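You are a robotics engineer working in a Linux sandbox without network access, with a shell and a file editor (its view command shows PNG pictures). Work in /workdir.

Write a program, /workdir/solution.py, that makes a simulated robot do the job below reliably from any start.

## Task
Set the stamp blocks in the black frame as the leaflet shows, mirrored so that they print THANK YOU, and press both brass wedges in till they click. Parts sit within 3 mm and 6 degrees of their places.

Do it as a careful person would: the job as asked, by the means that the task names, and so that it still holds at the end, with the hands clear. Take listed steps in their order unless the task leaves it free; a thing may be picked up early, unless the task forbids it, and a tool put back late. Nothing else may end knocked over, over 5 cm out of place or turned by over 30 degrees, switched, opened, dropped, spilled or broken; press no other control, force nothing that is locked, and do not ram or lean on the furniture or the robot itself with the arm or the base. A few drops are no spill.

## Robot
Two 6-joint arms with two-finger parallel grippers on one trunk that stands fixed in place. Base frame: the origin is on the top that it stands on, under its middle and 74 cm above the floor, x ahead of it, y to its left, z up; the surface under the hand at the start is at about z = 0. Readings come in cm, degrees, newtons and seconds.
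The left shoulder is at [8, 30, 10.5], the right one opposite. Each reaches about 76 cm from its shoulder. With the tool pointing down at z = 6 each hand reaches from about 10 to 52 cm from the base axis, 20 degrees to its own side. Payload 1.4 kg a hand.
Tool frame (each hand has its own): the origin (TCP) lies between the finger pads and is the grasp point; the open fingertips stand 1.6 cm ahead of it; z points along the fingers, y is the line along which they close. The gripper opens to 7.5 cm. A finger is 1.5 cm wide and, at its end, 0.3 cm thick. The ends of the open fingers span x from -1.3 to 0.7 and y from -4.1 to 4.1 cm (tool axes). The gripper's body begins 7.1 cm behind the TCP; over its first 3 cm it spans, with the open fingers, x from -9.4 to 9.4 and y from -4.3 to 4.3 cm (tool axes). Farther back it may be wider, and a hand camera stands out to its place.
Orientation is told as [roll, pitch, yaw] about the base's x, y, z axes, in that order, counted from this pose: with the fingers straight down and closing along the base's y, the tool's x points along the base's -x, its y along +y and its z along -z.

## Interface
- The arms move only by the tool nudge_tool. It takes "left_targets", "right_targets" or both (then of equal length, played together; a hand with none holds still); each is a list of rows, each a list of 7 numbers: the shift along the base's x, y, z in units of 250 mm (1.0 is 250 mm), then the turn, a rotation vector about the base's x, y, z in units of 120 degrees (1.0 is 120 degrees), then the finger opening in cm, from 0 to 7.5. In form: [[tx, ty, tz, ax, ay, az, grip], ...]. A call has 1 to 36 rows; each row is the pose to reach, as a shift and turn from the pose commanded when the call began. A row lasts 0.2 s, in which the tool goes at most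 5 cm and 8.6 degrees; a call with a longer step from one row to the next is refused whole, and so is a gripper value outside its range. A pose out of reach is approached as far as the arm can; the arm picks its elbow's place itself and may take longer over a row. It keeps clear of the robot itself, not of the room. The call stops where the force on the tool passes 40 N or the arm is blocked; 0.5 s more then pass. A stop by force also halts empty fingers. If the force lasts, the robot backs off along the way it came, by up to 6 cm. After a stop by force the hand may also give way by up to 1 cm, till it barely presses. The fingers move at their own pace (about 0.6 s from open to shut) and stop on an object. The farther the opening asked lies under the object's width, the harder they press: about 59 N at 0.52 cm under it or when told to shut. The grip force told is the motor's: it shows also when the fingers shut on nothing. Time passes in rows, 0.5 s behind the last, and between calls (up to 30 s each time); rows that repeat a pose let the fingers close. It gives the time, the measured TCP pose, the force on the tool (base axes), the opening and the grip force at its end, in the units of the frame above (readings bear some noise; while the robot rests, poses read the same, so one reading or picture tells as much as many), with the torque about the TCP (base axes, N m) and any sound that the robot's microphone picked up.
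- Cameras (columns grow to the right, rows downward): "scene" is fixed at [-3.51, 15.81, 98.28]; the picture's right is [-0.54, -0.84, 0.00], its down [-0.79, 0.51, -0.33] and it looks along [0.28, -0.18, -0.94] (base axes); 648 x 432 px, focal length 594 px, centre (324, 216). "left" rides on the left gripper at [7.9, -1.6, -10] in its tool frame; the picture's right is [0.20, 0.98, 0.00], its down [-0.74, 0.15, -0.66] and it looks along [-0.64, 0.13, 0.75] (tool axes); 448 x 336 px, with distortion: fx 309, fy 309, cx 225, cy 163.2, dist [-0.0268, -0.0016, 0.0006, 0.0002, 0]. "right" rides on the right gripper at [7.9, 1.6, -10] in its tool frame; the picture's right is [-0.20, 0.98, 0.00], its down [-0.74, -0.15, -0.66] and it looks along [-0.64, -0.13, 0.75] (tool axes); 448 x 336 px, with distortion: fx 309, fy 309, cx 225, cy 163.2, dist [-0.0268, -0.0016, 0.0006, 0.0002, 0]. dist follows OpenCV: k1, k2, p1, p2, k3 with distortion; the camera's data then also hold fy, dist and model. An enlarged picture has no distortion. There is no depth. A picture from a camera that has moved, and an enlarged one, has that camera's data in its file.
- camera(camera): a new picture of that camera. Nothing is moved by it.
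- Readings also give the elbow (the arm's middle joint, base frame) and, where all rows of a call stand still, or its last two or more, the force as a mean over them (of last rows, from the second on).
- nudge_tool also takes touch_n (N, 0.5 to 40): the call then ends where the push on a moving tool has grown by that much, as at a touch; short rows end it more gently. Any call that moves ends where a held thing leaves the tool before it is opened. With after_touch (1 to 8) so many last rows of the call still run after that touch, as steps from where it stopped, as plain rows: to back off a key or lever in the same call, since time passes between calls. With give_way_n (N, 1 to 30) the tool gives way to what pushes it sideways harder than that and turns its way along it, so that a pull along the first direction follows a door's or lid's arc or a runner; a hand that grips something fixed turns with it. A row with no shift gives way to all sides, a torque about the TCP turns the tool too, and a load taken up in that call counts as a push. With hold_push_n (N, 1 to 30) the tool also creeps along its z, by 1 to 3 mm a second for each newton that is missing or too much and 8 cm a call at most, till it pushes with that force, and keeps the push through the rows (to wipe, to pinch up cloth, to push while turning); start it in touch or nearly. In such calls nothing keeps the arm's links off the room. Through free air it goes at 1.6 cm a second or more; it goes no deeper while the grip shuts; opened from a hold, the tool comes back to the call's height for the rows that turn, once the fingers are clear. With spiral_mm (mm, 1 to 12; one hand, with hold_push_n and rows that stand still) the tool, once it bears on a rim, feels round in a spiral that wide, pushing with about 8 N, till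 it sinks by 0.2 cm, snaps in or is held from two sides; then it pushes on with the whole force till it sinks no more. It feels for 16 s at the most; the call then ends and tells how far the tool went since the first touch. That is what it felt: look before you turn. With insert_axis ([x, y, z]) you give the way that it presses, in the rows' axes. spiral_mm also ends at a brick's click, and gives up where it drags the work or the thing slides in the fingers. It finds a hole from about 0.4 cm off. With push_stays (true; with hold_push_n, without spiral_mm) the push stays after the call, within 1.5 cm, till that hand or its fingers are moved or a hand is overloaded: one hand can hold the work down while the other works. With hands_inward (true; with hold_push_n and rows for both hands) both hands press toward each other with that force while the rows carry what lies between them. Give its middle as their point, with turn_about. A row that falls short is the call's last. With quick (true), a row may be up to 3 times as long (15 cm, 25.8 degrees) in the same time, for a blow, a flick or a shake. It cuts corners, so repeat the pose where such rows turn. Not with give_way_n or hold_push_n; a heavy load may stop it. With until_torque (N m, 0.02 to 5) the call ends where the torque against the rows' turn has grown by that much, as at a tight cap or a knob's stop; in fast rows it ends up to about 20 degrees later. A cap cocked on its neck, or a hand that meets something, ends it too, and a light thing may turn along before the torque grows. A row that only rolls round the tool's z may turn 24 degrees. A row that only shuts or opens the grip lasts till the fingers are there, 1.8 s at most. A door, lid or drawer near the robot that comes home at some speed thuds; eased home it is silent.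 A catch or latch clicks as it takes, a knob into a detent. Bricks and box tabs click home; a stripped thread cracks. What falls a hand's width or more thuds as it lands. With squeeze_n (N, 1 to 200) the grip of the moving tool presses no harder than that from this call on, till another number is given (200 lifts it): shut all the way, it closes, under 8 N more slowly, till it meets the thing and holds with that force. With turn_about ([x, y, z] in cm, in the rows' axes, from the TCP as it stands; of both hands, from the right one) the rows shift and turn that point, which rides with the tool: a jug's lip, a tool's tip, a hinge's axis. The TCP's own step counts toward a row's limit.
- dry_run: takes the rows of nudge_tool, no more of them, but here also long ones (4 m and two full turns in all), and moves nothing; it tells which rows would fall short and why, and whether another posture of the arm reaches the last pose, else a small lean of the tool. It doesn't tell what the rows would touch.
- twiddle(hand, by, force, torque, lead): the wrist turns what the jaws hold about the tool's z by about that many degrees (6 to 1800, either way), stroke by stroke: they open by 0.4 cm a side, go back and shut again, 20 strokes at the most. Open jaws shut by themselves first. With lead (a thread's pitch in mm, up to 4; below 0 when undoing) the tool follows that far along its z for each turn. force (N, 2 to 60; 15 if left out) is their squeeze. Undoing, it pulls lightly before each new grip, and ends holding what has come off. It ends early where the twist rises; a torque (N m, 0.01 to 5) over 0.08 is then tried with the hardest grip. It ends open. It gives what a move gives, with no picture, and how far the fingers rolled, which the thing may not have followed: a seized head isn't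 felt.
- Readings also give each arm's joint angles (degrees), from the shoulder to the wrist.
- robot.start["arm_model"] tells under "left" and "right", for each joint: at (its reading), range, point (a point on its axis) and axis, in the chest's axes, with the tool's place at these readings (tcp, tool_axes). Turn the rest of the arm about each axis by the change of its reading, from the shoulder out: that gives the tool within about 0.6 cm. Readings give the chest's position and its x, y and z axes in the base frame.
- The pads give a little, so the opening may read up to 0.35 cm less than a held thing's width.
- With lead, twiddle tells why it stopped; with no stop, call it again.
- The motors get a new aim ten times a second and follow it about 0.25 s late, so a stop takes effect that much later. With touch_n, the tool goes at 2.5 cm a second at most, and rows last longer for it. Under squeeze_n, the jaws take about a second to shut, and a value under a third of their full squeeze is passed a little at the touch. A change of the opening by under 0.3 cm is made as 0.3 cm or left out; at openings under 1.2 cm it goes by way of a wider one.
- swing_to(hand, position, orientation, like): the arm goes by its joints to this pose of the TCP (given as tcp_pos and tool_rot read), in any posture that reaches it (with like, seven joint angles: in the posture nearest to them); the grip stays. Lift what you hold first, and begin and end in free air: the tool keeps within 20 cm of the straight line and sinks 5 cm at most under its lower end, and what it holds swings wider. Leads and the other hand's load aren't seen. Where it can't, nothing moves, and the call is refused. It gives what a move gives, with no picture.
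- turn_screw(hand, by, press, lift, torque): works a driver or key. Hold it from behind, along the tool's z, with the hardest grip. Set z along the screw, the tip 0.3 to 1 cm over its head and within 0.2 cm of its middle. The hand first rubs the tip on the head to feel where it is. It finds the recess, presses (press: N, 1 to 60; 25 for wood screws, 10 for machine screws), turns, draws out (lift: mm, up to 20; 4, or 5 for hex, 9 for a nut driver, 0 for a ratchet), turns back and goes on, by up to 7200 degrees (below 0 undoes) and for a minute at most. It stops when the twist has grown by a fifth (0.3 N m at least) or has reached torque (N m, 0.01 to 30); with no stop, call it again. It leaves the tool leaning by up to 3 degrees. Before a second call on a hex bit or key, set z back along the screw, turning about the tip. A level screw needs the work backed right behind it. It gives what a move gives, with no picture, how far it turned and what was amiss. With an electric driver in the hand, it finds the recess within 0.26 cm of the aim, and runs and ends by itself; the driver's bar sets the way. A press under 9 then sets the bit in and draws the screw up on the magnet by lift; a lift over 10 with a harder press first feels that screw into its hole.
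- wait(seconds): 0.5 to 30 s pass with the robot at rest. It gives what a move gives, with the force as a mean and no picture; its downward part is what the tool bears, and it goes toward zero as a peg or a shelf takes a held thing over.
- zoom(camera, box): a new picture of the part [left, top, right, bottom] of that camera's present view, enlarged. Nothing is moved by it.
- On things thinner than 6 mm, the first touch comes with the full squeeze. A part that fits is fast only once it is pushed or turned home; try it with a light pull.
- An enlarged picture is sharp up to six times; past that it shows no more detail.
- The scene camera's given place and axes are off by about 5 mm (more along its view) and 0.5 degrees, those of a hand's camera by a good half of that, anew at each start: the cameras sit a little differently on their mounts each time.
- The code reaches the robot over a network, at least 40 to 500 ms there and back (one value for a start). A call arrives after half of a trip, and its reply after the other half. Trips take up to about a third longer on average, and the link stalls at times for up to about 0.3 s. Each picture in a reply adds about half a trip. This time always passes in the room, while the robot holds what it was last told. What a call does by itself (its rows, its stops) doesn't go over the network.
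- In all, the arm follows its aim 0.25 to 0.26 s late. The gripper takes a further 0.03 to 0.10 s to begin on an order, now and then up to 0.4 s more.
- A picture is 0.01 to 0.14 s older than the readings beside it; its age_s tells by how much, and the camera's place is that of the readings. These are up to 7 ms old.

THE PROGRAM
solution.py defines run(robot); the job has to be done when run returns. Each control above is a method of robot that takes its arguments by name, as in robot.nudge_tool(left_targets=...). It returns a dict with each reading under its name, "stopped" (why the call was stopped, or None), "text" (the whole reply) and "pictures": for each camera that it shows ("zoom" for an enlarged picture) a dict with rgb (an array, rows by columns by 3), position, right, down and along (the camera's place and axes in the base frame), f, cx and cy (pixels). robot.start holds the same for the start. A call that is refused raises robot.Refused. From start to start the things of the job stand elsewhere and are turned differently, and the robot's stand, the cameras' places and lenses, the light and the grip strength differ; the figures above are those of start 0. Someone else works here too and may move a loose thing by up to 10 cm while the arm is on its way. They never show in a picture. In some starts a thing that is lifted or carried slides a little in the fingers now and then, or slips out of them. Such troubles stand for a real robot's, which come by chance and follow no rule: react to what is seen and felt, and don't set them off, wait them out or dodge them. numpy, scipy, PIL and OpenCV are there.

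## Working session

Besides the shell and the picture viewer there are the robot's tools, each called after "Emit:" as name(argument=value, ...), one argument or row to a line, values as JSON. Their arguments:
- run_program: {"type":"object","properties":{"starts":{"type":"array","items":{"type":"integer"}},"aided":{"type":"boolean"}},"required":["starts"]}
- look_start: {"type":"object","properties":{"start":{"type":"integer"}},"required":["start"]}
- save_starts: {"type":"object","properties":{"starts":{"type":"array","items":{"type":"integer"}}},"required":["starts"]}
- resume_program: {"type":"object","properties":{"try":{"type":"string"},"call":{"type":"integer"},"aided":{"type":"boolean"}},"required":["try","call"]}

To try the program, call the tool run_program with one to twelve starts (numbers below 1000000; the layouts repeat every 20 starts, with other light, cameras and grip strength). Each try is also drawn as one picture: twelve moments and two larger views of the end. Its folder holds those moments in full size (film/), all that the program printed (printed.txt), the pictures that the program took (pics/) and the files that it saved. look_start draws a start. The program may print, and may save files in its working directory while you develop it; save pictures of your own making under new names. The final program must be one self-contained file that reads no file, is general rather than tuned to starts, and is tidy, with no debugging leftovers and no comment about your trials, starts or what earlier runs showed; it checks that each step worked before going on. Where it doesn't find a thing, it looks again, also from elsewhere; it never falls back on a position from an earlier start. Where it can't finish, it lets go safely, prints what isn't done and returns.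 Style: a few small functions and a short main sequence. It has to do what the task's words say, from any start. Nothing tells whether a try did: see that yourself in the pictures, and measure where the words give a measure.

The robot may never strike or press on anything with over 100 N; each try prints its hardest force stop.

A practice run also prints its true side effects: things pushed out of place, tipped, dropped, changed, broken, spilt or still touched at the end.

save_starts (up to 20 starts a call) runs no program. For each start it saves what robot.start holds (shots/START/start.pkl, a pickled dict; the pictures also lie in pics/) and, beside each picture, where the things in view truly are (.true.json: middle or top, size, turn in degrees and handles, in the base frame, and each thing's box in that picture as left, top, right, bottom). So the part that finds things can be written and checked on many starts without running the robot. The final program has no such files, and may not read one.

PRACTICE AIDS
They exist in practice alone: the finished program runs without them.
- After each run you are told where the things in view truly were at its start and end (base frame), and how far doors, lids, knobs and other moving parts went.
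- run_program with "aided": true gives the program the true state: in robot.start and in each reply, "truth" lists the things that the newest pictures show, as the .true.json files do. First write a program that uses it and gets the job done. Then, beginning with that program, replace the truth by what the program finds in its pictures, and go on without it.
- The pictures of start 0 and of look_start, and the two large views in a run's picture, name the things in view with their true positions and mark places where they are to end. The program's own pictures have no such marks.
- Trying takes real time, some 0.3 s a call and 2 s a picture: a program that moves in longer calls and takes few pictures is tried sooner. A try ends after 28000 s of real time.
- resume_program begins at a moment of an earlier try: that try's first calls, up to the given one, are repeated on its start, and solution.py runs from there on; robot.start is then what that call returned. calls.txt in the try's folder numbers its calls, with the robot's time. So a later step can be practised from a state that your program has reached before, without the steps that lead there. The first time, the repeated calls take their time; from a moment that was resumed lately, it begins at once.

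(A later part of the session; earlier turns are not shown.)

Emit:
run_program(
  starts=[0,1,3,4,5,6,7,8,9,10,11,12],
  aided=true,
)

```text
start 0: the program ran to its end; ended at 809 s after 404 calls; force stops 0; side effects: none; picture: runs/015_start0/film.png
truly, at the start (base frame, cm): letter block middle [36.7, -5.6, 1.9], turned -54.0 degrees; letter block middle [34.1, 2.4, 1.9], turned -87.0 degrees; letter block middle [43.3, -20.1, 1.3], turned 151.0 degrees; letter block middle [18.1, -0.9, 1.9], turned 25.0 degrees; letter block middle [21.8, 18.0, 1.9], turned -170.0 degrees; flower block middle [27.5, -24.1, 1.9], turned 175.0 degrees; letter block middle [33.0, 9.8, 1.9], turned 106.0 degrees; letter block middle [34.0, -23.9, 1.9], turned -107.0 degrees; letter block middle [18.5, 4.7, 1.9], turned 103.0 degrees; heart block middle [12.7, -16.4, 0.8], turned -3.0 degrees; brass wedge middle [18.1, 13.7, 1.3], turned 66.0 degrees; brass wedge middle [28.5, 22.5, 1.3], turned 24.0 degrees; leaflet middle [55.8, 7.2, 13.3], turned -97.0 degrees; craft mat middle [27.5, -1.0, 0.3], turned -90.0 degrees; stamp frame middle [26.0, -1.0, 1.7], turned -90.0 degrees
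truly, at the end (base frame, cm): letter block middle [28.4, 4.3, 2.9], turned -83.0 degrees; letter block middle [28.5, 2.7, 2.9], turned -83.0 degrees; letter block middle [28.8, 1.1, 2.9], turned -83.0 degrees; letter block middle [28.9, -0.5, 2.9], turned -83.0 degrees; letter block middle [29.2, -2.1, 2.9], turned -83.0 degrees; flower block middle [27.5, -24.1, 1.9], turned 175.0 degrees; letter block middle [33.0, 9.8, 1.9], turned 106.0 degrees; letter block middle [34.0, -23.9, 1.9], turned -107.0 degrees; letter block middle [18.5, 4.7, 1.9], turned 103.0 degrees; heart block middle [12.7, -16.4, 0.8], turned -3.0 degrees; brass wedge middle [37.3, 12.9, 1.3], turned 159.0 degrees; brass wedge middle [29.3, -3.7, 2.9], turned -83.0 degrees; craft mat middle [27.5, -1.0, 0.3], turned -90.0 degrees; stamp frame middle [26.7, 0.1, 1.7], turned -83.0 degrees; leaflet middle [56.0, 7.2, 13.3], turned -97.0 degrees
wedge: the part has slipped out of the fingers
wedge: something holds the hand up
wedge: something holds the hand up
wedge: something holds the hand up
wedge: something holds the hand up
wedge: something holds the hand up
wedge: something holds the hand up
wedge: something holds the hand up
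wedge: something holds the hand up
wedge: something holds the hand up
wedge: something holds the hand up
wedge: something holds the hand up
wedge: the frame is not where it was
Not done: wedge, flower, U, O, Y, heart, wedge (the wedge could not be set)

start 1: the program ran to its end; ended at 825 s after 448 calls; force stops 0; side effects: none; picture: runs/015_start1/film.png
truly, at the start (base frame, cm): letter block middle [39.6, 6.2, 1.9], turned 109.0 degrees; letter block middle [39.7, -19.7, 1.9], turned 135.0 degrees; letter block middle [46.0, 15.8, 1.3], turned 139.0 degrees; letter block middle [26.3, 20.5, 1.9], turned -53.0 degrees; letter block middle [31.8, 21.9, 1.9], turned 94.0 degrees; flower block middle [22.5, 14.0, 1.9], turned 8.0 degrees; letter block middle [42.0, -4.8, 1.9], turned 131.0 degrees; letter block middle [40.1, -24.3, 1.9], turned 131.0 degrees; letter block middle [31.6, 8.5, 1.9], turned 92.0 degrees; heart block middle [34.3, -20.6, 1.9], turned 125.0 degrees; brass wedge middle [45.4, 22.5, 1.0], turned -13.0 degrees; brass wedge middle [29.2, 14.9, 1.3], turned 54.0 degrees; stamp frame middle [31.0, -1.0, 1.7], turned -90.0 degrees; craft mat middle [32.5, -1.0, 0.3], turned -90.0 degrees; leaflet middle [61.4, -5.1, 13.3], turned -99.0 degrees
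truly, at the end (base frame, cm): letter block middle [33.2, 3.1, 2.9], turned -90.0 degrees; letter block middle [33.2, 1.5, 2.9], turned -90.0 degrees; letter block middle [33.2, -0.1, 2.9], turned -90.0 degrees; letter block middle [33.2, -1.7, 2.9], turned -90.0 degrees; letter block middle [33.2, -3.3, 2.9], turned -90.0 degrees; flower block middle [22.5, 14.0, 1.9], turned 8.0 degrees; letter block middle [42.0, -4.8, 1.9], turned 131.0 degrees; letter block middle [40.1, -24.3, 1.9], turned 131.0 degrees; letter block middle [31.6, 8.5, 1.9], turned 92.0 degrees; heart block middle [34.3, -20.6, 1.9], turned 125.0 degrees; brass wedge middle [41.4, 1.1, 1.8], turned -150.0 degrees; brass wedge middle [27.0, 9.6, 1.3], turned 44.0 degrees; stamp frame middle [31.1, -0.9, 1.7], turned -90.0 degrees; craft mat middle [32.5, -1.0, 0.3], turned -90.0 degrees
K: the part did not go into the channel
K: the part did not go into the channel
N: the part did not go into the channel
N: the part did not go into the channel
A: the part did not go into the channel
wedge: the fingers did not close on the part
wedge: the part did not go into the channel
wedge: the part did not go into the channel
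wedge: the part did not go into the channel
wedge: the part did not go into the channel
wedge: something holds the hand up
wedge: the part did not go into the channel
wedge: the part did not go into the channel
wedge: the part did not go into the channel
wedge: the part did not go into the channel
wedge: the part did not go into the channel
Not done: wedge, flower, U, O, Y, heart, wedge (the wedge could not be set)

start 3: the program ran to its end; ended at 868 s after 411 calls; force stops 0; side effects: none; picture: runs/015_start3/film.png
truly, at the start (base frame, cm): letter block middle [37.2, 8.7, 1.9], turned -63.0 degrees; letter block middle [35.0, -1.0, 1.9], turned 116.0 degrees; letter block middle [38.5, 23.9, 1.9], turned -89.0 degrees; letter block middle [18.0, -6.0, 1.9], turned 35.0 degrees; letter block middle [33.9, 26.9, 1.9], turned 22.0 degrees; flower block middle [25.9, -13.7, 1.9], turned 106.0 degrees; letter block middle [32.9, -7.7, 1.9], turned -47.0 degrees; letter block middle [23.8, -4.8, 1.9], turned 10.0 degrees; heart block middle [22.2, -12.8, 1.9], turned 97.0 degrees; brass wedge middle [16.9, 15.9, 1.3], turned 99.0 degrees; brass wedge middle [20.2, 12.5, 1.3], turned -88.0 degrees; leaflet middle [58.4, 8.3, 13.3], turned -79.0 degrees; craft mat middle [27.5, 4.0, 0.3], turned -90.0 degrees; stamp frame middle [26.0, 4.0, 1.7], turned -90.0 degrees
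truly, at the end (base frame, cm): letter block middle [28.2, 8.0, 2.9], turned -90.0 degrees; letter block middle [28.2, 6.4, 2.9], turned -90.0 degrees; letter block middle [28.2, 4.8, 2.9], turned -90.0 degrees; letter block middle [28.2, 3.2, 2.9], turned -90.0 degrees; letter block middle [28.2, 1.3, 2.9], turned -90.0 degrees; flower block middle [25.9, -13.7, 1.9], turned 106.0 degrees; letter block middle [32.9, -7.7, 1.9], turned -47.0 degrees; letter block middle [23.8, -4.8, 1.9], turned 10.0 degrees; heart block middle [22.2, -12.8, 1.9], turned 97.0 degrees; brass wedge middle [16.9, 15.9, 1.3], turned 99.0 degrees; brass wedge middle [18.7, -5.7, 1.8], turned -150.0 degrees; stamp frame middle [26.0, 4.1, 1.7], turned -90.0 degrees; craft mat middle [27.5, 4.0, 0.3], turned -90.0 degrees; leaflet middle [58.4, 8.3, 13.3], turned -79.0 degrees
K: the part did not go into the channel
H: the part did not go into the channel
H: the part did not go into the channel
H: the part did not go into the channel
wedge: something holds the hand up
wedge: something holds the hand up
wedge: something holds the hand up
wedge: the part did not go into the channel
wedge: the part did not go into the channel
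wedge: the part did not go into the channel
wedge: the part did not go into the channel
wedge: the part did not go into the channel
wedge: the part did not go into the channel
Not done: wedge, flower, U, O, Y, heart, wedge (the wedge could not be set)

start 4: the program ran to its end; ended at 1342 s after 806 calls; force stops 0; side effects: none; picture: runs/015_start4/film.png
truly, at the start (base frame, cm): letter block middle [41.2, -13.1, 1.9], turned 42.0 degrees; letter block middle [47.2, -13.0, 1.0], turned 80.0 degrees; letter block middle [42.5, 8.7, 1.9], turned 45.0 degrees; letter block middle [27.1, 10.9, 1.9], turned 62.0 degrees; letter block middle [23.4, -2.5, 1.9], turned -93.0 degrees; flower block middle [25.9, 4.1, 1.9], turned -41.0 degrees; letter block middle [47.9, 4.0, 1.3], turned -53.0 degrees; letter block middle [26.4, -20.5, 1.9], turned -141.0 degrees; letter block middle [40.2, -32.2, 1.0], turned 168.0 degrees; heart block middle [32.9, 4.9, 1.9], turned -153.0 degrees; brass wedge middle [21.9, 8.3, 1.3], turned -13.0 degrees; brass wedge middle [39.4, 19.2, 0.9], turned 30.0 degrees; stamp frame middle [31.0, -6.0, 1.7], turned -90.0 degrees; craft mat middle [32.5, -6.0, 0.3], turned -90.0 degrees; leaflet middle [63.7, -1.9, 13.3], turned -88.0 degrees
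truly, at the end (base frame, cm): letter block middle [33.2, -1.9, 2.9], turned -90.0 degrees; letter block middle [33.2, -3.5, 2.9], turned -90.0 degrees; letter block middle [33.2, -5.1, 2.9], turned -90.0 degrees; letter block middle [33.2, -6.7, 2.9], turned -90.0 degrees; letter block middle [33.2, -8.4, 2.9], turned -90.0 degrees; flower block middle [25.9, 4.1, 1.9], turned -41.0 degrees; letter block middle [47.9, 4.0, 1.3], turned -53.0 degrees; letter block middle [26.4, -20.5, 1.9], turned -141.0 degrees; letter block middle [40.2, -32.2, 1.0], turned 168.0 degrees; heart block middle [32.9, 4.9, 1.9], turned -153.0 degrees; brass wedge middle [33.3, -9.9, 2.9], turned -91.0 degrees; brass wedge middle [31.5, -17.8, 1.8], turned 147.0 degrees; stamp frame middle [31.1, -5.9, 1.7], turned -90.0 degrees; craft mat middle [32.5, -6.0, 0.3], turned -90.0 degrees
N: the part did not go into the channel
N: the part did not go into the channel
N: the part did not go into the channel
A: the part did not go into the channel
A: the part did not go into the channel
A: the part did not go into the channel
H: the part did not go into the channel
H: the part did not go into the channel
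H: the part did not go into the channel
H: the part did not go into the channel
H: the part did not go into the channel
T: the part did not go into the channel
T: the part did not go into the channel
wedge: the part did not go into the channel
wedge: the part did not go into the channel
wedge: the part is not where it was
wedge: the part did not go into the channel
wedge: something holds the hand up
wedge: something holds the hand up
wedge: something holds the hand up
wedge: something holds the hand up
wedge: something holds the hand up
wedge: something holds the hand up
wedge: something holds the hand up
wedge: something holds the hand up
wedge: something holds the hand up
wedge: something holds the hand up
wedge: something holds the hand up
wedge: something holds the hand up
wedge: something holds the hand up
Not done: wedge, flower, U, O, Y, heart, wedge (the wedge could not be set)

start 5: the program ran to its end; ended at 753 s after 440 calls; force stops 0; side effects: none; picture: runs/015_start5/film.png
truly, at the start (base frame, cm): letter block middle [41.6, -18.6, 1.3], turned 87.0 degrees; letter block middle [38.6, -4.2, 1.9], turned 6.0 degrees; letter block middle [35.5, 1.9, 1.9], turned 166.0 degrees; letter block middle [18.8, -8.8, 1.9], turned -99.0 degrees; letter block middle [36.3, 20.1, 1.0], turned -19.0 degrees; flower block middle [15.6, 10.9, 1.9], turned 103.0 degrees; letter block middle [34.3, -2.0, 1.9], turned 129.0 degrees; letter block middle [28.2, 10.5, 1.9], turned 130.0 degrees; letter block middle [26.4, -24.4, 1.9], turned 110.0 degrees; heart block middle [38.2, -28.8, 1.9], turned 77.0 degrees; brass wedge middle [16.3, 5.5, 1.3], turned -144.0 degrees; brass wedge middle [26.0, 18.5, 1.1], turned 112.0 degrees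; leaflet middle [56.6, -6.0, 13.3], turned -94.0 degrees; craft mat middle [27.5, -6.0, 0.3], turned -90.0 degrees; stamp frame middle [26.0, -6.0, 1.7], turned -90.0 degrees
truly, at the end (base frame, cm): letter block middle [28.2, -2.0, 2.9], turned -90.0 degrees; letter block middle [28.2, -3.6, 2.9], turned -90.0 degrees; letter block middle [28.2, -5.2, 2.9], turned -90.0 degrees; letter block middle [28.2, -6.8, 2.9], turned -90.0 degrees; letter block middle [28.2, -8.4, 2.9], turned -90.0 degrees; flower block middle [15.6, 10.9, 1.9], turned 103.0 degrees; letter block middle [34.3, -2.0, 1.9], turned 129.0 degrees; letter block middle [28.2, 10.5, 1.9], turned 130.0 degrees; letter block middle [25.5, -23.2, 1.4], turned 72.0 degrees; heart block middle [38.2, -28.8, 1.9], turned 77.0 degrees; brass wedge middle [29.3, -16.9, 1.6], turned -24.0 degrees; brass wedge middle [32.2, 6.1, 1.8], turned -60.0 degrees; stamp frame middle [26.0, -6.0, 1.7], turned -90.0 degrees; craft mat middle [27.5, -6.0, 0.3], turned -90.0 degrees
H: the part did not go into the channel
H: the part did not go into the channel
wedge: the part is not where it was
wedge: the part is not where it was
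wedge: the part did not go into the channel
wedge: the part did not go into the channel
wedge: the part has slipped out of the fingers
wedge: the part is not where it was
Not done: wedge, flower, U, O, Y, heart, wedge (the wedge could not be set)

start 6: the program ran to its end; ended at 940 s after 456 calls; force stops 0; side effects: none; picture: runs/015_start6/film.png
truly, at the start (base frame, cm): letter block middle [37.4, -12.0, 1.3], turned -106.0 degrees; letter block middle [32.2, 10.4, 1.9], turned 139.0 degrees; letter block middle [30.3, -2.6, 1.9], turned -24.0 degrees; letter block middle [20.3, 18.4, 1.9], turned 122.0 degrees; letter block middle [15.7, 22.7, 1.9], turned -129.0 degrees; flower block middle [7.9, -18.2, 1.0], turned 97.0 degrees; letter block middle [27.0, 7.8, 1.9], turned -102.0 degrees; letter block middle [16.7, -10.0, 1.9], turned -51.0 degrees; letter block middle [21.5, -24.1, 1.9], turned 169.0 degrees; heart block middle [31.9, -26.6, 0.8], turned 135.0 degrees; brass wedge middle [11.4, 20.1, 1.3], turned -142.0 degrees; brass wedge middle [15.0, 11.7, 1.3], turned -45.0 degrees; leaflet middle [52.8, -2.9, 13.3], turned -98.0 degrees; craft mat middle [22.5, -1.0, 0.3], turned -90.0 degrees; stamp frame middle [21.0, -1.0, 1.7], turned -90.0 degrees
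truly, at the end (base frame, cm): letter block middle [23.2, 3.0, 2.9], turned -90.0 degrees; letter block middle [23.2, 1.4, 2.9], turned -90.0 degrees; letter block middle [23.2, -0.2, 2.9], turned -90.0 degrees; letter block middle [23.2, -1.8, 2.9], turned -90.0 degrees; letter block middle [23.2, -4.2, 2.4], turned 4.0 degrees; flower block middle [7.9, -18.2, 1.0], turned 97.0 degrees; letter block middle [27.0, 7.8, 1.9], turned -102.0 degrees; letter block middle [16.7, -10.0, 1.9], turned -51.0 degrees; letter block middle [21.5, -24.1, 1.9], turned 168.0 degrees; heart block middle [31.9, -26.6, 0.8], turned 135.0 degrees; brass wedge middle [21.7, 11.2, 1.8], turned -151.0 degrees; brass wedge middle [15.0, 11.7, 1.3], turned -44.0 degrees; stamp frame middle [21.0, -0.9, 1.7], turned -90.0 degrees; craft mat middle [22.5, -1.0, 0.3], turned -90.0 degrees
H: the part has slid in the fingers
H: the part did not go into the channel
H: the part did not go into the channel
T: the part did not go into the channel
wedge: something holds the hand up
wedge: the hand was stopped
wedge: the part did not go into the channel
wedge: the part did not go into the channel
wedge: the part did not go into the channel
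wedge: the part did not go into the channel
wedge: the part did not go into the channel
wedge: something holds the hand up
wedge: the part did not go into the channel
Not done: wedge, flower, U, O, Y, heart, wedge (the wedge could not be set)

start 7: the program ran to its end; ended at 642 s after 326 calls; force stops 0; side effects: none; picture: runs/015_start7/film.png
truly, at the start (base frame, cm): letter block middle [46.9, -18.5, 1.3], turned 177.0 degrees; letter block middle [41.4, -15.2, 1.9], turned -136.0 degrees; letter block middle [42.9, 6.6, 1.9], turned 43.0 degrees; letter block middle [20.9, 18.5, 1.9], turned 156.0 degrees; letter block middle [32.8, 21.8, 1.9], turned -125.0 degrees; flower block middle [29.8, 14.3, 1.9], turned 69.0 degrees; letter block middle [40.1, 14.4, 1.9], turned -81.0 degrees; letter block middle [39.7, -26.3, 1.5], turned 10.0 degrees; letter block middle [27.1, 9.6, 1.9], turned 87.0 degrees; heart block middle [31.5, -9.7, 1.9], turned 2.0 degrees; brass wedge middle [44.5, 21.4, 1.3], turned -1.0 degrees; brass wedge middle [24.9, 21.3, 1.3], turned -145.0 degrees; leaflet middle [60.1, -7.8, 13.3], turned -87.0 degrees; stamp frame middle [31.0, -1.0, 1.7], turned -90.0 degrees; craft mat middle [32.5, -1.0, 0.3], turned -90.0 degrees
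truly, at the end (base frame, cm): letter block middle [33.1, 3.0, 2.9], turned -90.0 degrees; letter block middle [33.1, 1.4, 2.9], turned -90.0 degrees; letter block middle [33.1, -0.2, 2.9], turned -90.0 degrees; letter block middle [33.1, -1.9, 2.9], turned -90.0 degrees; letter block middle [33.2, -3.6, 2.9], turned -91.0 degrees; flower block middle [29.8, 14.3, 1.9], turned 69.0 degrees; letter block middle [40.1, 14.4, 1.9], turned -81.0 degrees; letter block middle [39.7, -26.3, 1.5], turned 10.0 degrees; letter block middle [27.1, 9.6, 1.9], turned 87.0 degrees; heart block middle [31.5, -9.7, 1.9], turned 2.0 degrees; brass wedge middle [39.4, 9.0, 1.3], turned 167.0 degrees; brass wedge middle [33.3, -21.1, 1.3], turned 88.0 degrees; stamp frame middle [31.0, -1.0, 1.7], turned -90.0 degrees; craft mat middle [32.5, -1.0, 0.3], turned -90.0 degrees
N: the part is not where it was
A: the part did not go into the channel
wedge: the hand was stopped
wedge: the hand was stopped
wedge: the hand was stopped
wedge: the part is not where it was
wedge: the part is not where it was
wedge: the part is not where it was
wedge: the part is not where it was
wedge: the part is not where it was
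Not done: wedge, flower, U, O, Y, heart, wedge (the wedge could not be set)

start 8: the program ran to its end; ended at 520 s after 267 calls; force stops 0; side effects: none; picture: runs/015_start8/film.png
truly, at the start (base frame, cm): letter block middle [34.1, -9.0, 1.9], turned -162.0 degrees; letter block middle [36.8, -16.3, 1.9], turned 163.0 degrees; letter block middle [37.5, -20.0, 1.9], turned 86.0 degrees; letter block middle [29.1, 14.1, 1.9], turned -17.0 degrees; letter block middle [23.1, 14.2, 1.9], turned -87.0 degrees; flower block middle [25.2, -10.6, 1.9], turned -27.0 degrees; letter block middle [36.0, 14.6, 1.9], turned 62.0 degrees; letter block middle [18.6, -6.8, 1.9], turned -44.0 degrees; letter block middle [31.6, -26.6, 0.8], turned 141.0 degrees; heart block middle [27.1, 9.0, 1.9], turned -61.0 degrees; brass wedge middle [14.6, 10.5, 1.0], turned 180.0 degrees; leaflet middle [55.6, -10.7, 13.3], turned -78.0 degrees; craft mat middle [27.5, -1.0, 0.3], turned -90.0 degrees; stamp frame middle [26.0, -1.0, 1.7], turned -90.0 degrees
truly, at the end (base frame, cm): letter block middle [28.1, 3.0, 2.9], turned -90.0 degrees; letter block middle [28.1, 1.4, 2.9], turned -90.0 degrees; letter block middle [28.1, -0.2, 2.9], turned -90.0 degrees; letter block middle [28.1, -1.8, 2.9], turned -90.0 degrees; letter block middle [28.1, -4.1, 2.9], turned -90.0 degrees; flower block middle [25.2, -10.6, 1.9], turned -27.0 degrees; letter block middle [18.6, -6.8, 1.9], turned -44.0 degrees; letter block middle [31.6, -26.6, 0.8], turned 141.0 degrees; heart block middle [27.1, 9.0, 1.9], turned -61.0 degrees; brass wedge middle [14.6, 10.5, 1.0], turned 180.0 degrees; stamp frame middle [26.0, -1.0, 1.7], turned -90.0 degrees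; craft mat middle [27.5, -1.0, 0.3], turned -90.0 degrees; leaflet middle [55.7, -10.7, 13.3], turned -78.0 degrees
N: the part did not go into the channel
N: the part did not go into the channel
N: the part did not go into the channel
H: the part did not go into the channel
T: the part did not go into the channel
wedge: the part is not where it was
wedge: there is no room for the fingers
wedge: there is no room for the fingers
wedge: there is no room for the fingers
wedge: there is no room for the fingers
wedge: there is no room for the fingers
wedge: there is no room for the fingers
wedge: there is no room for the fingers
wedge: there is no room for the fingers
wedge: there is no room for the fingers
wedge: there is no room for the fingers
Not done: wedge, flower, U, O, Y, heart, wedge (the wedge could not be set)

start 9: the program ran to its end; ended at 717 s after 396 calls; force stops 0; side effects: none; picture: runs/015_start9/film.png
truly, at the start (base frame, cm): letter block middle [45.4, 22.3, 1.3], turned -3.0 degrees; letter block middle [38.7, -0.3, 1.9], turned -179.0 degrees; letter block middle [46.1, -4.5, 1.0], turned 111.0 degrees; letter block middle [25.3, 13.3, 1.9], turned 171.0 degrees; letter block middle [21.3, 25.2, 1.9], turned 76.0 degrees; flower block middle [36.7, -18.8, 1.9], turned -52.0 degrees; letter block middle [41.8, 3.7, 1.9], turned -57.0 degrees; letter block middle [30.2, 16.5, 1.9], turned 62.0 degrees; letter block middle [26.3, -11.1, 1.9], turned -30.0 degrees; brass wedge middle [23.4, 2.6, 1.3], turned 109.0 degrees; brass wedge middle [26.7, 29.4, 0.8], turned 74.0 degrees; craft mat middle [32.5, 4.0, 0.3], turned -90.0 degrees; stamp frame middle [31.0, 4.0, 1.7], turned -90.0 degrees; leaflet middle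 [61.5, -2.8, 13.3], turned -99.0 degrees
truly, at the end (base frame, cm): letter block middle [33.1, 8.0, 2.9], turned -90.0 degrees; letter block middle [33.1, 6.4, 2.9], turned -90.0 degrees; letter block middle [33.1, 4.8, 2.9], turned -89.0 degrees; letter block middle [33.2, 3.1, 2.9], turned -90.0 degrees; letter block middle [33.1, 1.5, 2.9], turned -90.0 degrees; flower block middle [36.7, -18.8, 1.9], turned -52.0 degrees; letter block middle [41.8, 3.7, 1.9], turned -57.0 degrees; letter block middle [30.2, 16.5, 1.9], turned 62.0 degrees; letter block middle [26.3, -11.1, 1.9], turned -30.0 degrees; brass wedge middle [33.1, 0.0, 2.8], turned -90.0 degrees; brass wedge middle [26.7, 29.4, 0.8], turned 75.0 degrees; stamp frame middle [31.0, 4.1, 1.7], turned -90.0 degrees; craft mat middle [32.5, 4.0, 0.3], turned -90.0 degrees
K: the part did not go into the channel
N: the part did not go into the channel
H: the part did not go into the channel
wedge: something holds the hand up
wedge: something holds the hand up
wedge: something holds the hand up
wedge: something holds the hand up
wedge: something holds the hand up
wedge: something holds the hand up
wedge: something holds the hand up
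wedge: something holds the hand up
wedge: something holds the hand up
wedge: something holds the hand up
wedge: something holds the hand up
wedge: something holds the hand up
Not done: wedge, flower, U, O, Y, heart, wedge (the wedge could not be set)

start 10: the program ran to its end; ended at 895 s after 534 calls; force stops 1, the hardest at 40 N; side effects: none; picture: runs/015_start10/film.png
truly, at the start (base frame, cm): letter block middle [41.4, 9.8, 1.3], turned -45.0 degrees; letter block middle [37.6, -19.5, 1.9], turned 94.0 degrees; letter block middle [38.3, -9.2, 1.9], turned 6.0 degrees; letter block middle [23.8, 9.9, 1.9], turned -19.0 degrees; letter block middle [23.4, 18.9, 1.9], turned 116.0 degrees; flower block middle [13.7, -18.2, 0.8], turned 130.0 degrees; letter block middle [35.3, -0.1, 1.9], turned 179.0 degrees; letter block middle [34.7, -23.2, 1.9], turned 26.0 degrees; letter block middle [25.7, -27.8, 0.8], turned 83.0 degrees; heart block middle [18.8, -3.3, 1.9], turned 9.0 degrees; brass wedge middle [14.9, 22.3, 1.1], turned -151.0 degrees; brass wedge middle [28.2, 11.6, 1.3], turned -33.0 degrees; leaflet middle [55.3, -2.4, 13.3], turned -93.0 degrees; craft mat middle [27.5, -1.0, 0.3], turned -90.0 degrees; stamp frame middle [26.0, -1.0, 1.7], turned -90.0 degrees
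truly, at the end (base frame, cm): letter block middle [28.2, 3.0, 2.9], turned -90.0 degrees; letter block middle [28.1, 1.4, 2.9], turned -90.0 degrees; letter block middle [27.9, -0.2, 3.2], turned -90.0 degrees; letter block middle [28.2, -1.8, 2.9], turned -90.0 degrees; letter block middle [28.1, -3.4, 2.9], turned -90.0 degrees; flower block middle [13.7, -18.2, 0.8], turned 130.0 degrees; letter block middle [35.3, -0.1, 1.9], turned 179.0 degrees; letter block middle [34.7, -23.2, 1.9], turned 26.0 degrees; letter block middle [25.7, -27.8, 0.8], turned 83.0 degrees; heart block middle [18.8, -3.3, 1.9], turned 9.0 degrees; brass wedge middle [28.2, -5.0, 2.8], turned -90.0 degrees; brass wedge middle [28.2, 11.6, 1.3], turned -33.0 degrees; stamp frame middle [26.0, -0.9, 1.7], turned -90.0 degrees; craft mat middle [27.5, -1.0, 0.3], turned -90.0 degrees
K: the part did not go into the channel
K: the part did not go into the channel
H: the part did not go into the channel
H: the part did not go into the channel
H: the part did not go into the channel
wedge: the part did not go into the channel
wedge: the part did not go into the channel
wedge: the part did not go into the channel
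wedge: the part did not go into the channel
wedge: something holds the hand up
wedge: the hand was stopped
wedge: something holds the hand up
wedge: something holds the hand up
wedge: something holds the hand up
wedge: something holds the hand up
wedge: something holds the hand up
wedge: something holds the hand up
wedge: something holds the hand up
wedge: something holds the hand up
wedge: something holds the hand up
wedge: something holds the hand up
Not done: wedge, flower, U, O, Y, heart, wedge (the wedge could not be set)

start 11: the program ran to its end; ended at 750 s after 424 calls; force stops 0; side effects: none; picture: runs/015_start11/film.png
truly, at the start (base frame, cm): letter block middle [31.1, -27.8, 1.9], turned -116.0 degrees; letter block middle [34.0, -14.7, 1.9], turned 87.0 degrees; letter block middle [33.2, -22.0, 1.9], turned 125.0 degrees; letter block middle [18.5, -3.5, 1.9], turned -157.0 degrees; letter block middle [13.6, 11.0, 0.8], turned -108.0 degrees; flower block middle [22.1, -20.5, 1.9], turned 93.0 degrees; letter block middle [38.6, -12.2, 1.9], turned 142.0 degrees; letter block middle [13.5, -23.9, 1.0], turned 70.0 degrees; letter block middle [16.8, -29.3, 1.9], turned 110.0 degrees; heart block middle [27.3, -26.7, 1.9], turned -1.0 degrees; brass wedge middle [23.4, -27.1, 1.3], turned 160.0 degrees; brass wedge middle [35.1, 13.4, 1.1], turned 90.0 degrees; craft mat middle [27.5, -11.0, 0.3], turned -90.0 degrees; stamp frame middle [26.0, -11.0, 1.7], turned -90.0 degrees; leaflet middle [56.7, -1.4, 13.3], turned -74.0 degrees
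truly, at the end (base frame, cm): letter block middle [28.2, -7.0, 2.9], turned -90.0 degrees; letter block middle [28.2, -8.6, 2.9], turned -90.0 degrees; letter block middle [28.2, -10.2, 2.9], turned -90.0 degrees; letter block middle [28.2, -11.8, 2.9], turned -90.0 degrees; letter block middle [28.2, -13.4, 2.9], turned -90.0 degrees; flower block middle [22.1, -20.5, 1.9], turned 93.0 degrees; letter block middle [38.6, -12.2, 1.9], turned 142.0 degrees; letter block middle [13.5, -23.9, 1.0], turned 70.0 degrees; letter block middle [16.8, -29.3, 1.9], turned 110.0 degrees; heart block middle [27.3, -26.7, 1.9], turned -1.0 degrees; brass wedge middle [23.4, -27.1, 1.3], turned 160.0 degrees; brass wedge middle [28.2, -14.9, 2.9], turned -87.0 degrees; stamp frame middle [26.1, -10.9, 1.7], turned -90.0 degrees; craft mat middle [27.5, -11.0, 0.3], turned -90.0 degrees
N: the part did not go into the channel
N: the part did not go into the channel
H: the part did not go into the channel
wedge: something holds the hand up
wedge: something holds the hand up
wedge: something holds the hand up
wedge: something holds the hand up
wedge: something holds the hand up
wedge: something holds the hand up
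wedge: something holds the hand up
wedge: something holds the hand up
wedge: something holds the hand up
wedge: something holds the hand up
wedge: something holds the hand up
wedge: something holds the hand up
Not done: wedge, flower, U, O, Y, heart, wedge (the wedge could not be set)

start 12: the program ran to its end; ended at 578 s after 316 calls; force stops 0; side effects: block n is still touched; picture: runs/015_start12/film.png
truly, at the start (base frame, cm): letter block middle [40.5, -19.0, 1.9], turned -41.0 degrees; letter block middle [46.8, 9.4, 1.0], turned 84.0 degrees; letter block middle [43.6, -2.3, 1.9], turned 101.0 degrees; letter block middle [24.2, 26.2, 0.8], turned 17.0 degrees; letter block middle [28.8, 21.3, 1.9], turned -166.0 degrees; flower block middle [41.7, -23.8, 1.9], turned 108.0 degrees; letter block middle [38.8, 0.6, 1.9], turned -146.0 degrees; letter block middle [22.5, -11.0, 1.9], turned 96.0 degrees; letter block middle [18.7, 13.1, 1.0], turned -88.0 degrees; heart block middle [31.1, -10.4, 1.9], turned 9.0 degrees; brass wedge middle [26.1, -16.7, 1.3], turned 84.0 degrees; brass wedge middle [29.7, 11.6, 1.3], turned -177.0 degrees; stamp frame middle [31.0, -1.0, 1.7], turned -90.0 degrees; craft mat middle [32.5, -1.0, 0.3], turned -90.0 degrees; leaflet middle [63.0, -5.7, 13.3], turned -100.0 degrees
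truly, at the end (base frame, cm): letter block middle [33.1, 2.9, 2.9], turned -90.0 degrees; letter block middle [23.5, 11.2, 5.3], turned 0.0 degrees; letter block middle [43.6, -2.3, 1.9], turned 101.0 degrees; flower block middle [41.7, -23.8, 1.9], turned 108.0 degrees; letter block middle [38.8, 0.6, 1.9], turned -146.0 degrees; letter block middle [22.5, -11.0, 1.9], turned 96.0 degrees; letter block middle [18.7, 13.1, 1.0], turned -88.0 degrees; heart block middle [31.1, -10.4, 1.9], turned 9.0 degrees; brass wedge middle [26.1, -16.7, 1.3], turned 85.0 degrees; brass wedge middle [29.7, 11.6, 1.3], turned -177.0 degrees; stamp frame middle [31.0, -1.0, 1.7], turned -90.0 degrees; craft mat middle [32.5, -1.0, 0.3], turned -90.0 degrees; leaflet middle [63.0, -5.7, 13.3], turned -100.0 degrees
K: the part did not go into the channel
K: the part did not go into the channel
K: the part did not go into the channel
K: the part did not go into the channel
K: the part did not go into the channel
N: the part cannot be set down there
N: the part cannot be set down
N: the part cannot be set down
N: the part cannot be set down
N: the part cannot be set down
N: the part cannot be set down
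N: the part cannot be set down
N: the part cannot be set down
N: the part cannot be set down
N: the part cannot be set down
N: the part cannot be set down
Not done: N, A, H, T, wedge, flower, U, O, Y, heart, wedge (the N could not be set)
```

```bash
cd /workdir; ls; ls dev dev/src runs | head -150; wc -l dev/src/*.py
```

```text
dev
pics
runs
shots
solution.py
start0
dev:
__pycache__
a1.py
a2.py
a3.py
a4.py
a5.py
a6.py
a7.py
build.py
cal.pkl
dbg.py
dry.pkl
ds.py
gly.pkl
grid0.py
kin0.py
l2.pkl
mar.pkl
mont.py
or.pkl
plot.py
rec.pkl
sol.py
sp.pkl
src
src_v1
t_col.py
t_dim.py
t_dry.py
t_dry2.py
t_dry3.py
t_dry4.py
t_fit.py
t_fr.py
t_fric.py
t_fric2.py
t_gly.py
t_lock.py
t_mar.py
t_mar2.py
t_mar3.py
t_or.py
t_or2.py
t_or3.py
t_plan.py
t_plan2.py
t_plan3.py
t_rec.py
t_rec2.py
t_sp.py
t_wd.py
t_wd2.py
up.pkl
x_dbg.py
x_dry.py
x_fric.py
x_probe.py
x_survey.py

dev/src:
a_head.py
b_kin.py
c_view.py
d_parts.py
e_room.py
f_arm.py
g_scan.py
h_plan.py
i_work.py
j_main.py

runs:
002_start1
003_start0
004_start0
005_start0
005_start1
005_start11
005_start2
005_start4
005_start6
006_start0
006_start13
006_start3
007_start13
008_start0
009_start1
009_start10
009_start2
009_start3
009_start4
009_start5
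009_start6
009_start7
009_start8
009_start9
010_start11
010_start12
010_start13
010_start14
010_start15
010_start16
010_start17
010_start18
010_start19
010_start6
011_start0
012_start0
012_start1
012_start7
013_start0
013_start13
013_start17
013_start3
013_start8
014_start0
014_start13
015_start0
015_start1
015_start10
015_start11
015_start12
015_start3
015_start4
015_start5
015_start6
015_start7
015_start8
015_start9
   64 dev/src/a_head.py
  118 dev/src/b_kin.py
  171 dev/src/c_view.py
  328 dev/src/d_parts.py
  112 dev/src/e_room.py
  228 dev/src/f_arm.py
  103 dev/src/g_scan.py
  128 dev/src/h_plan.py
  175 dev/src/i_work.py
   38 dev/src/j_main.py
 1465 total
```

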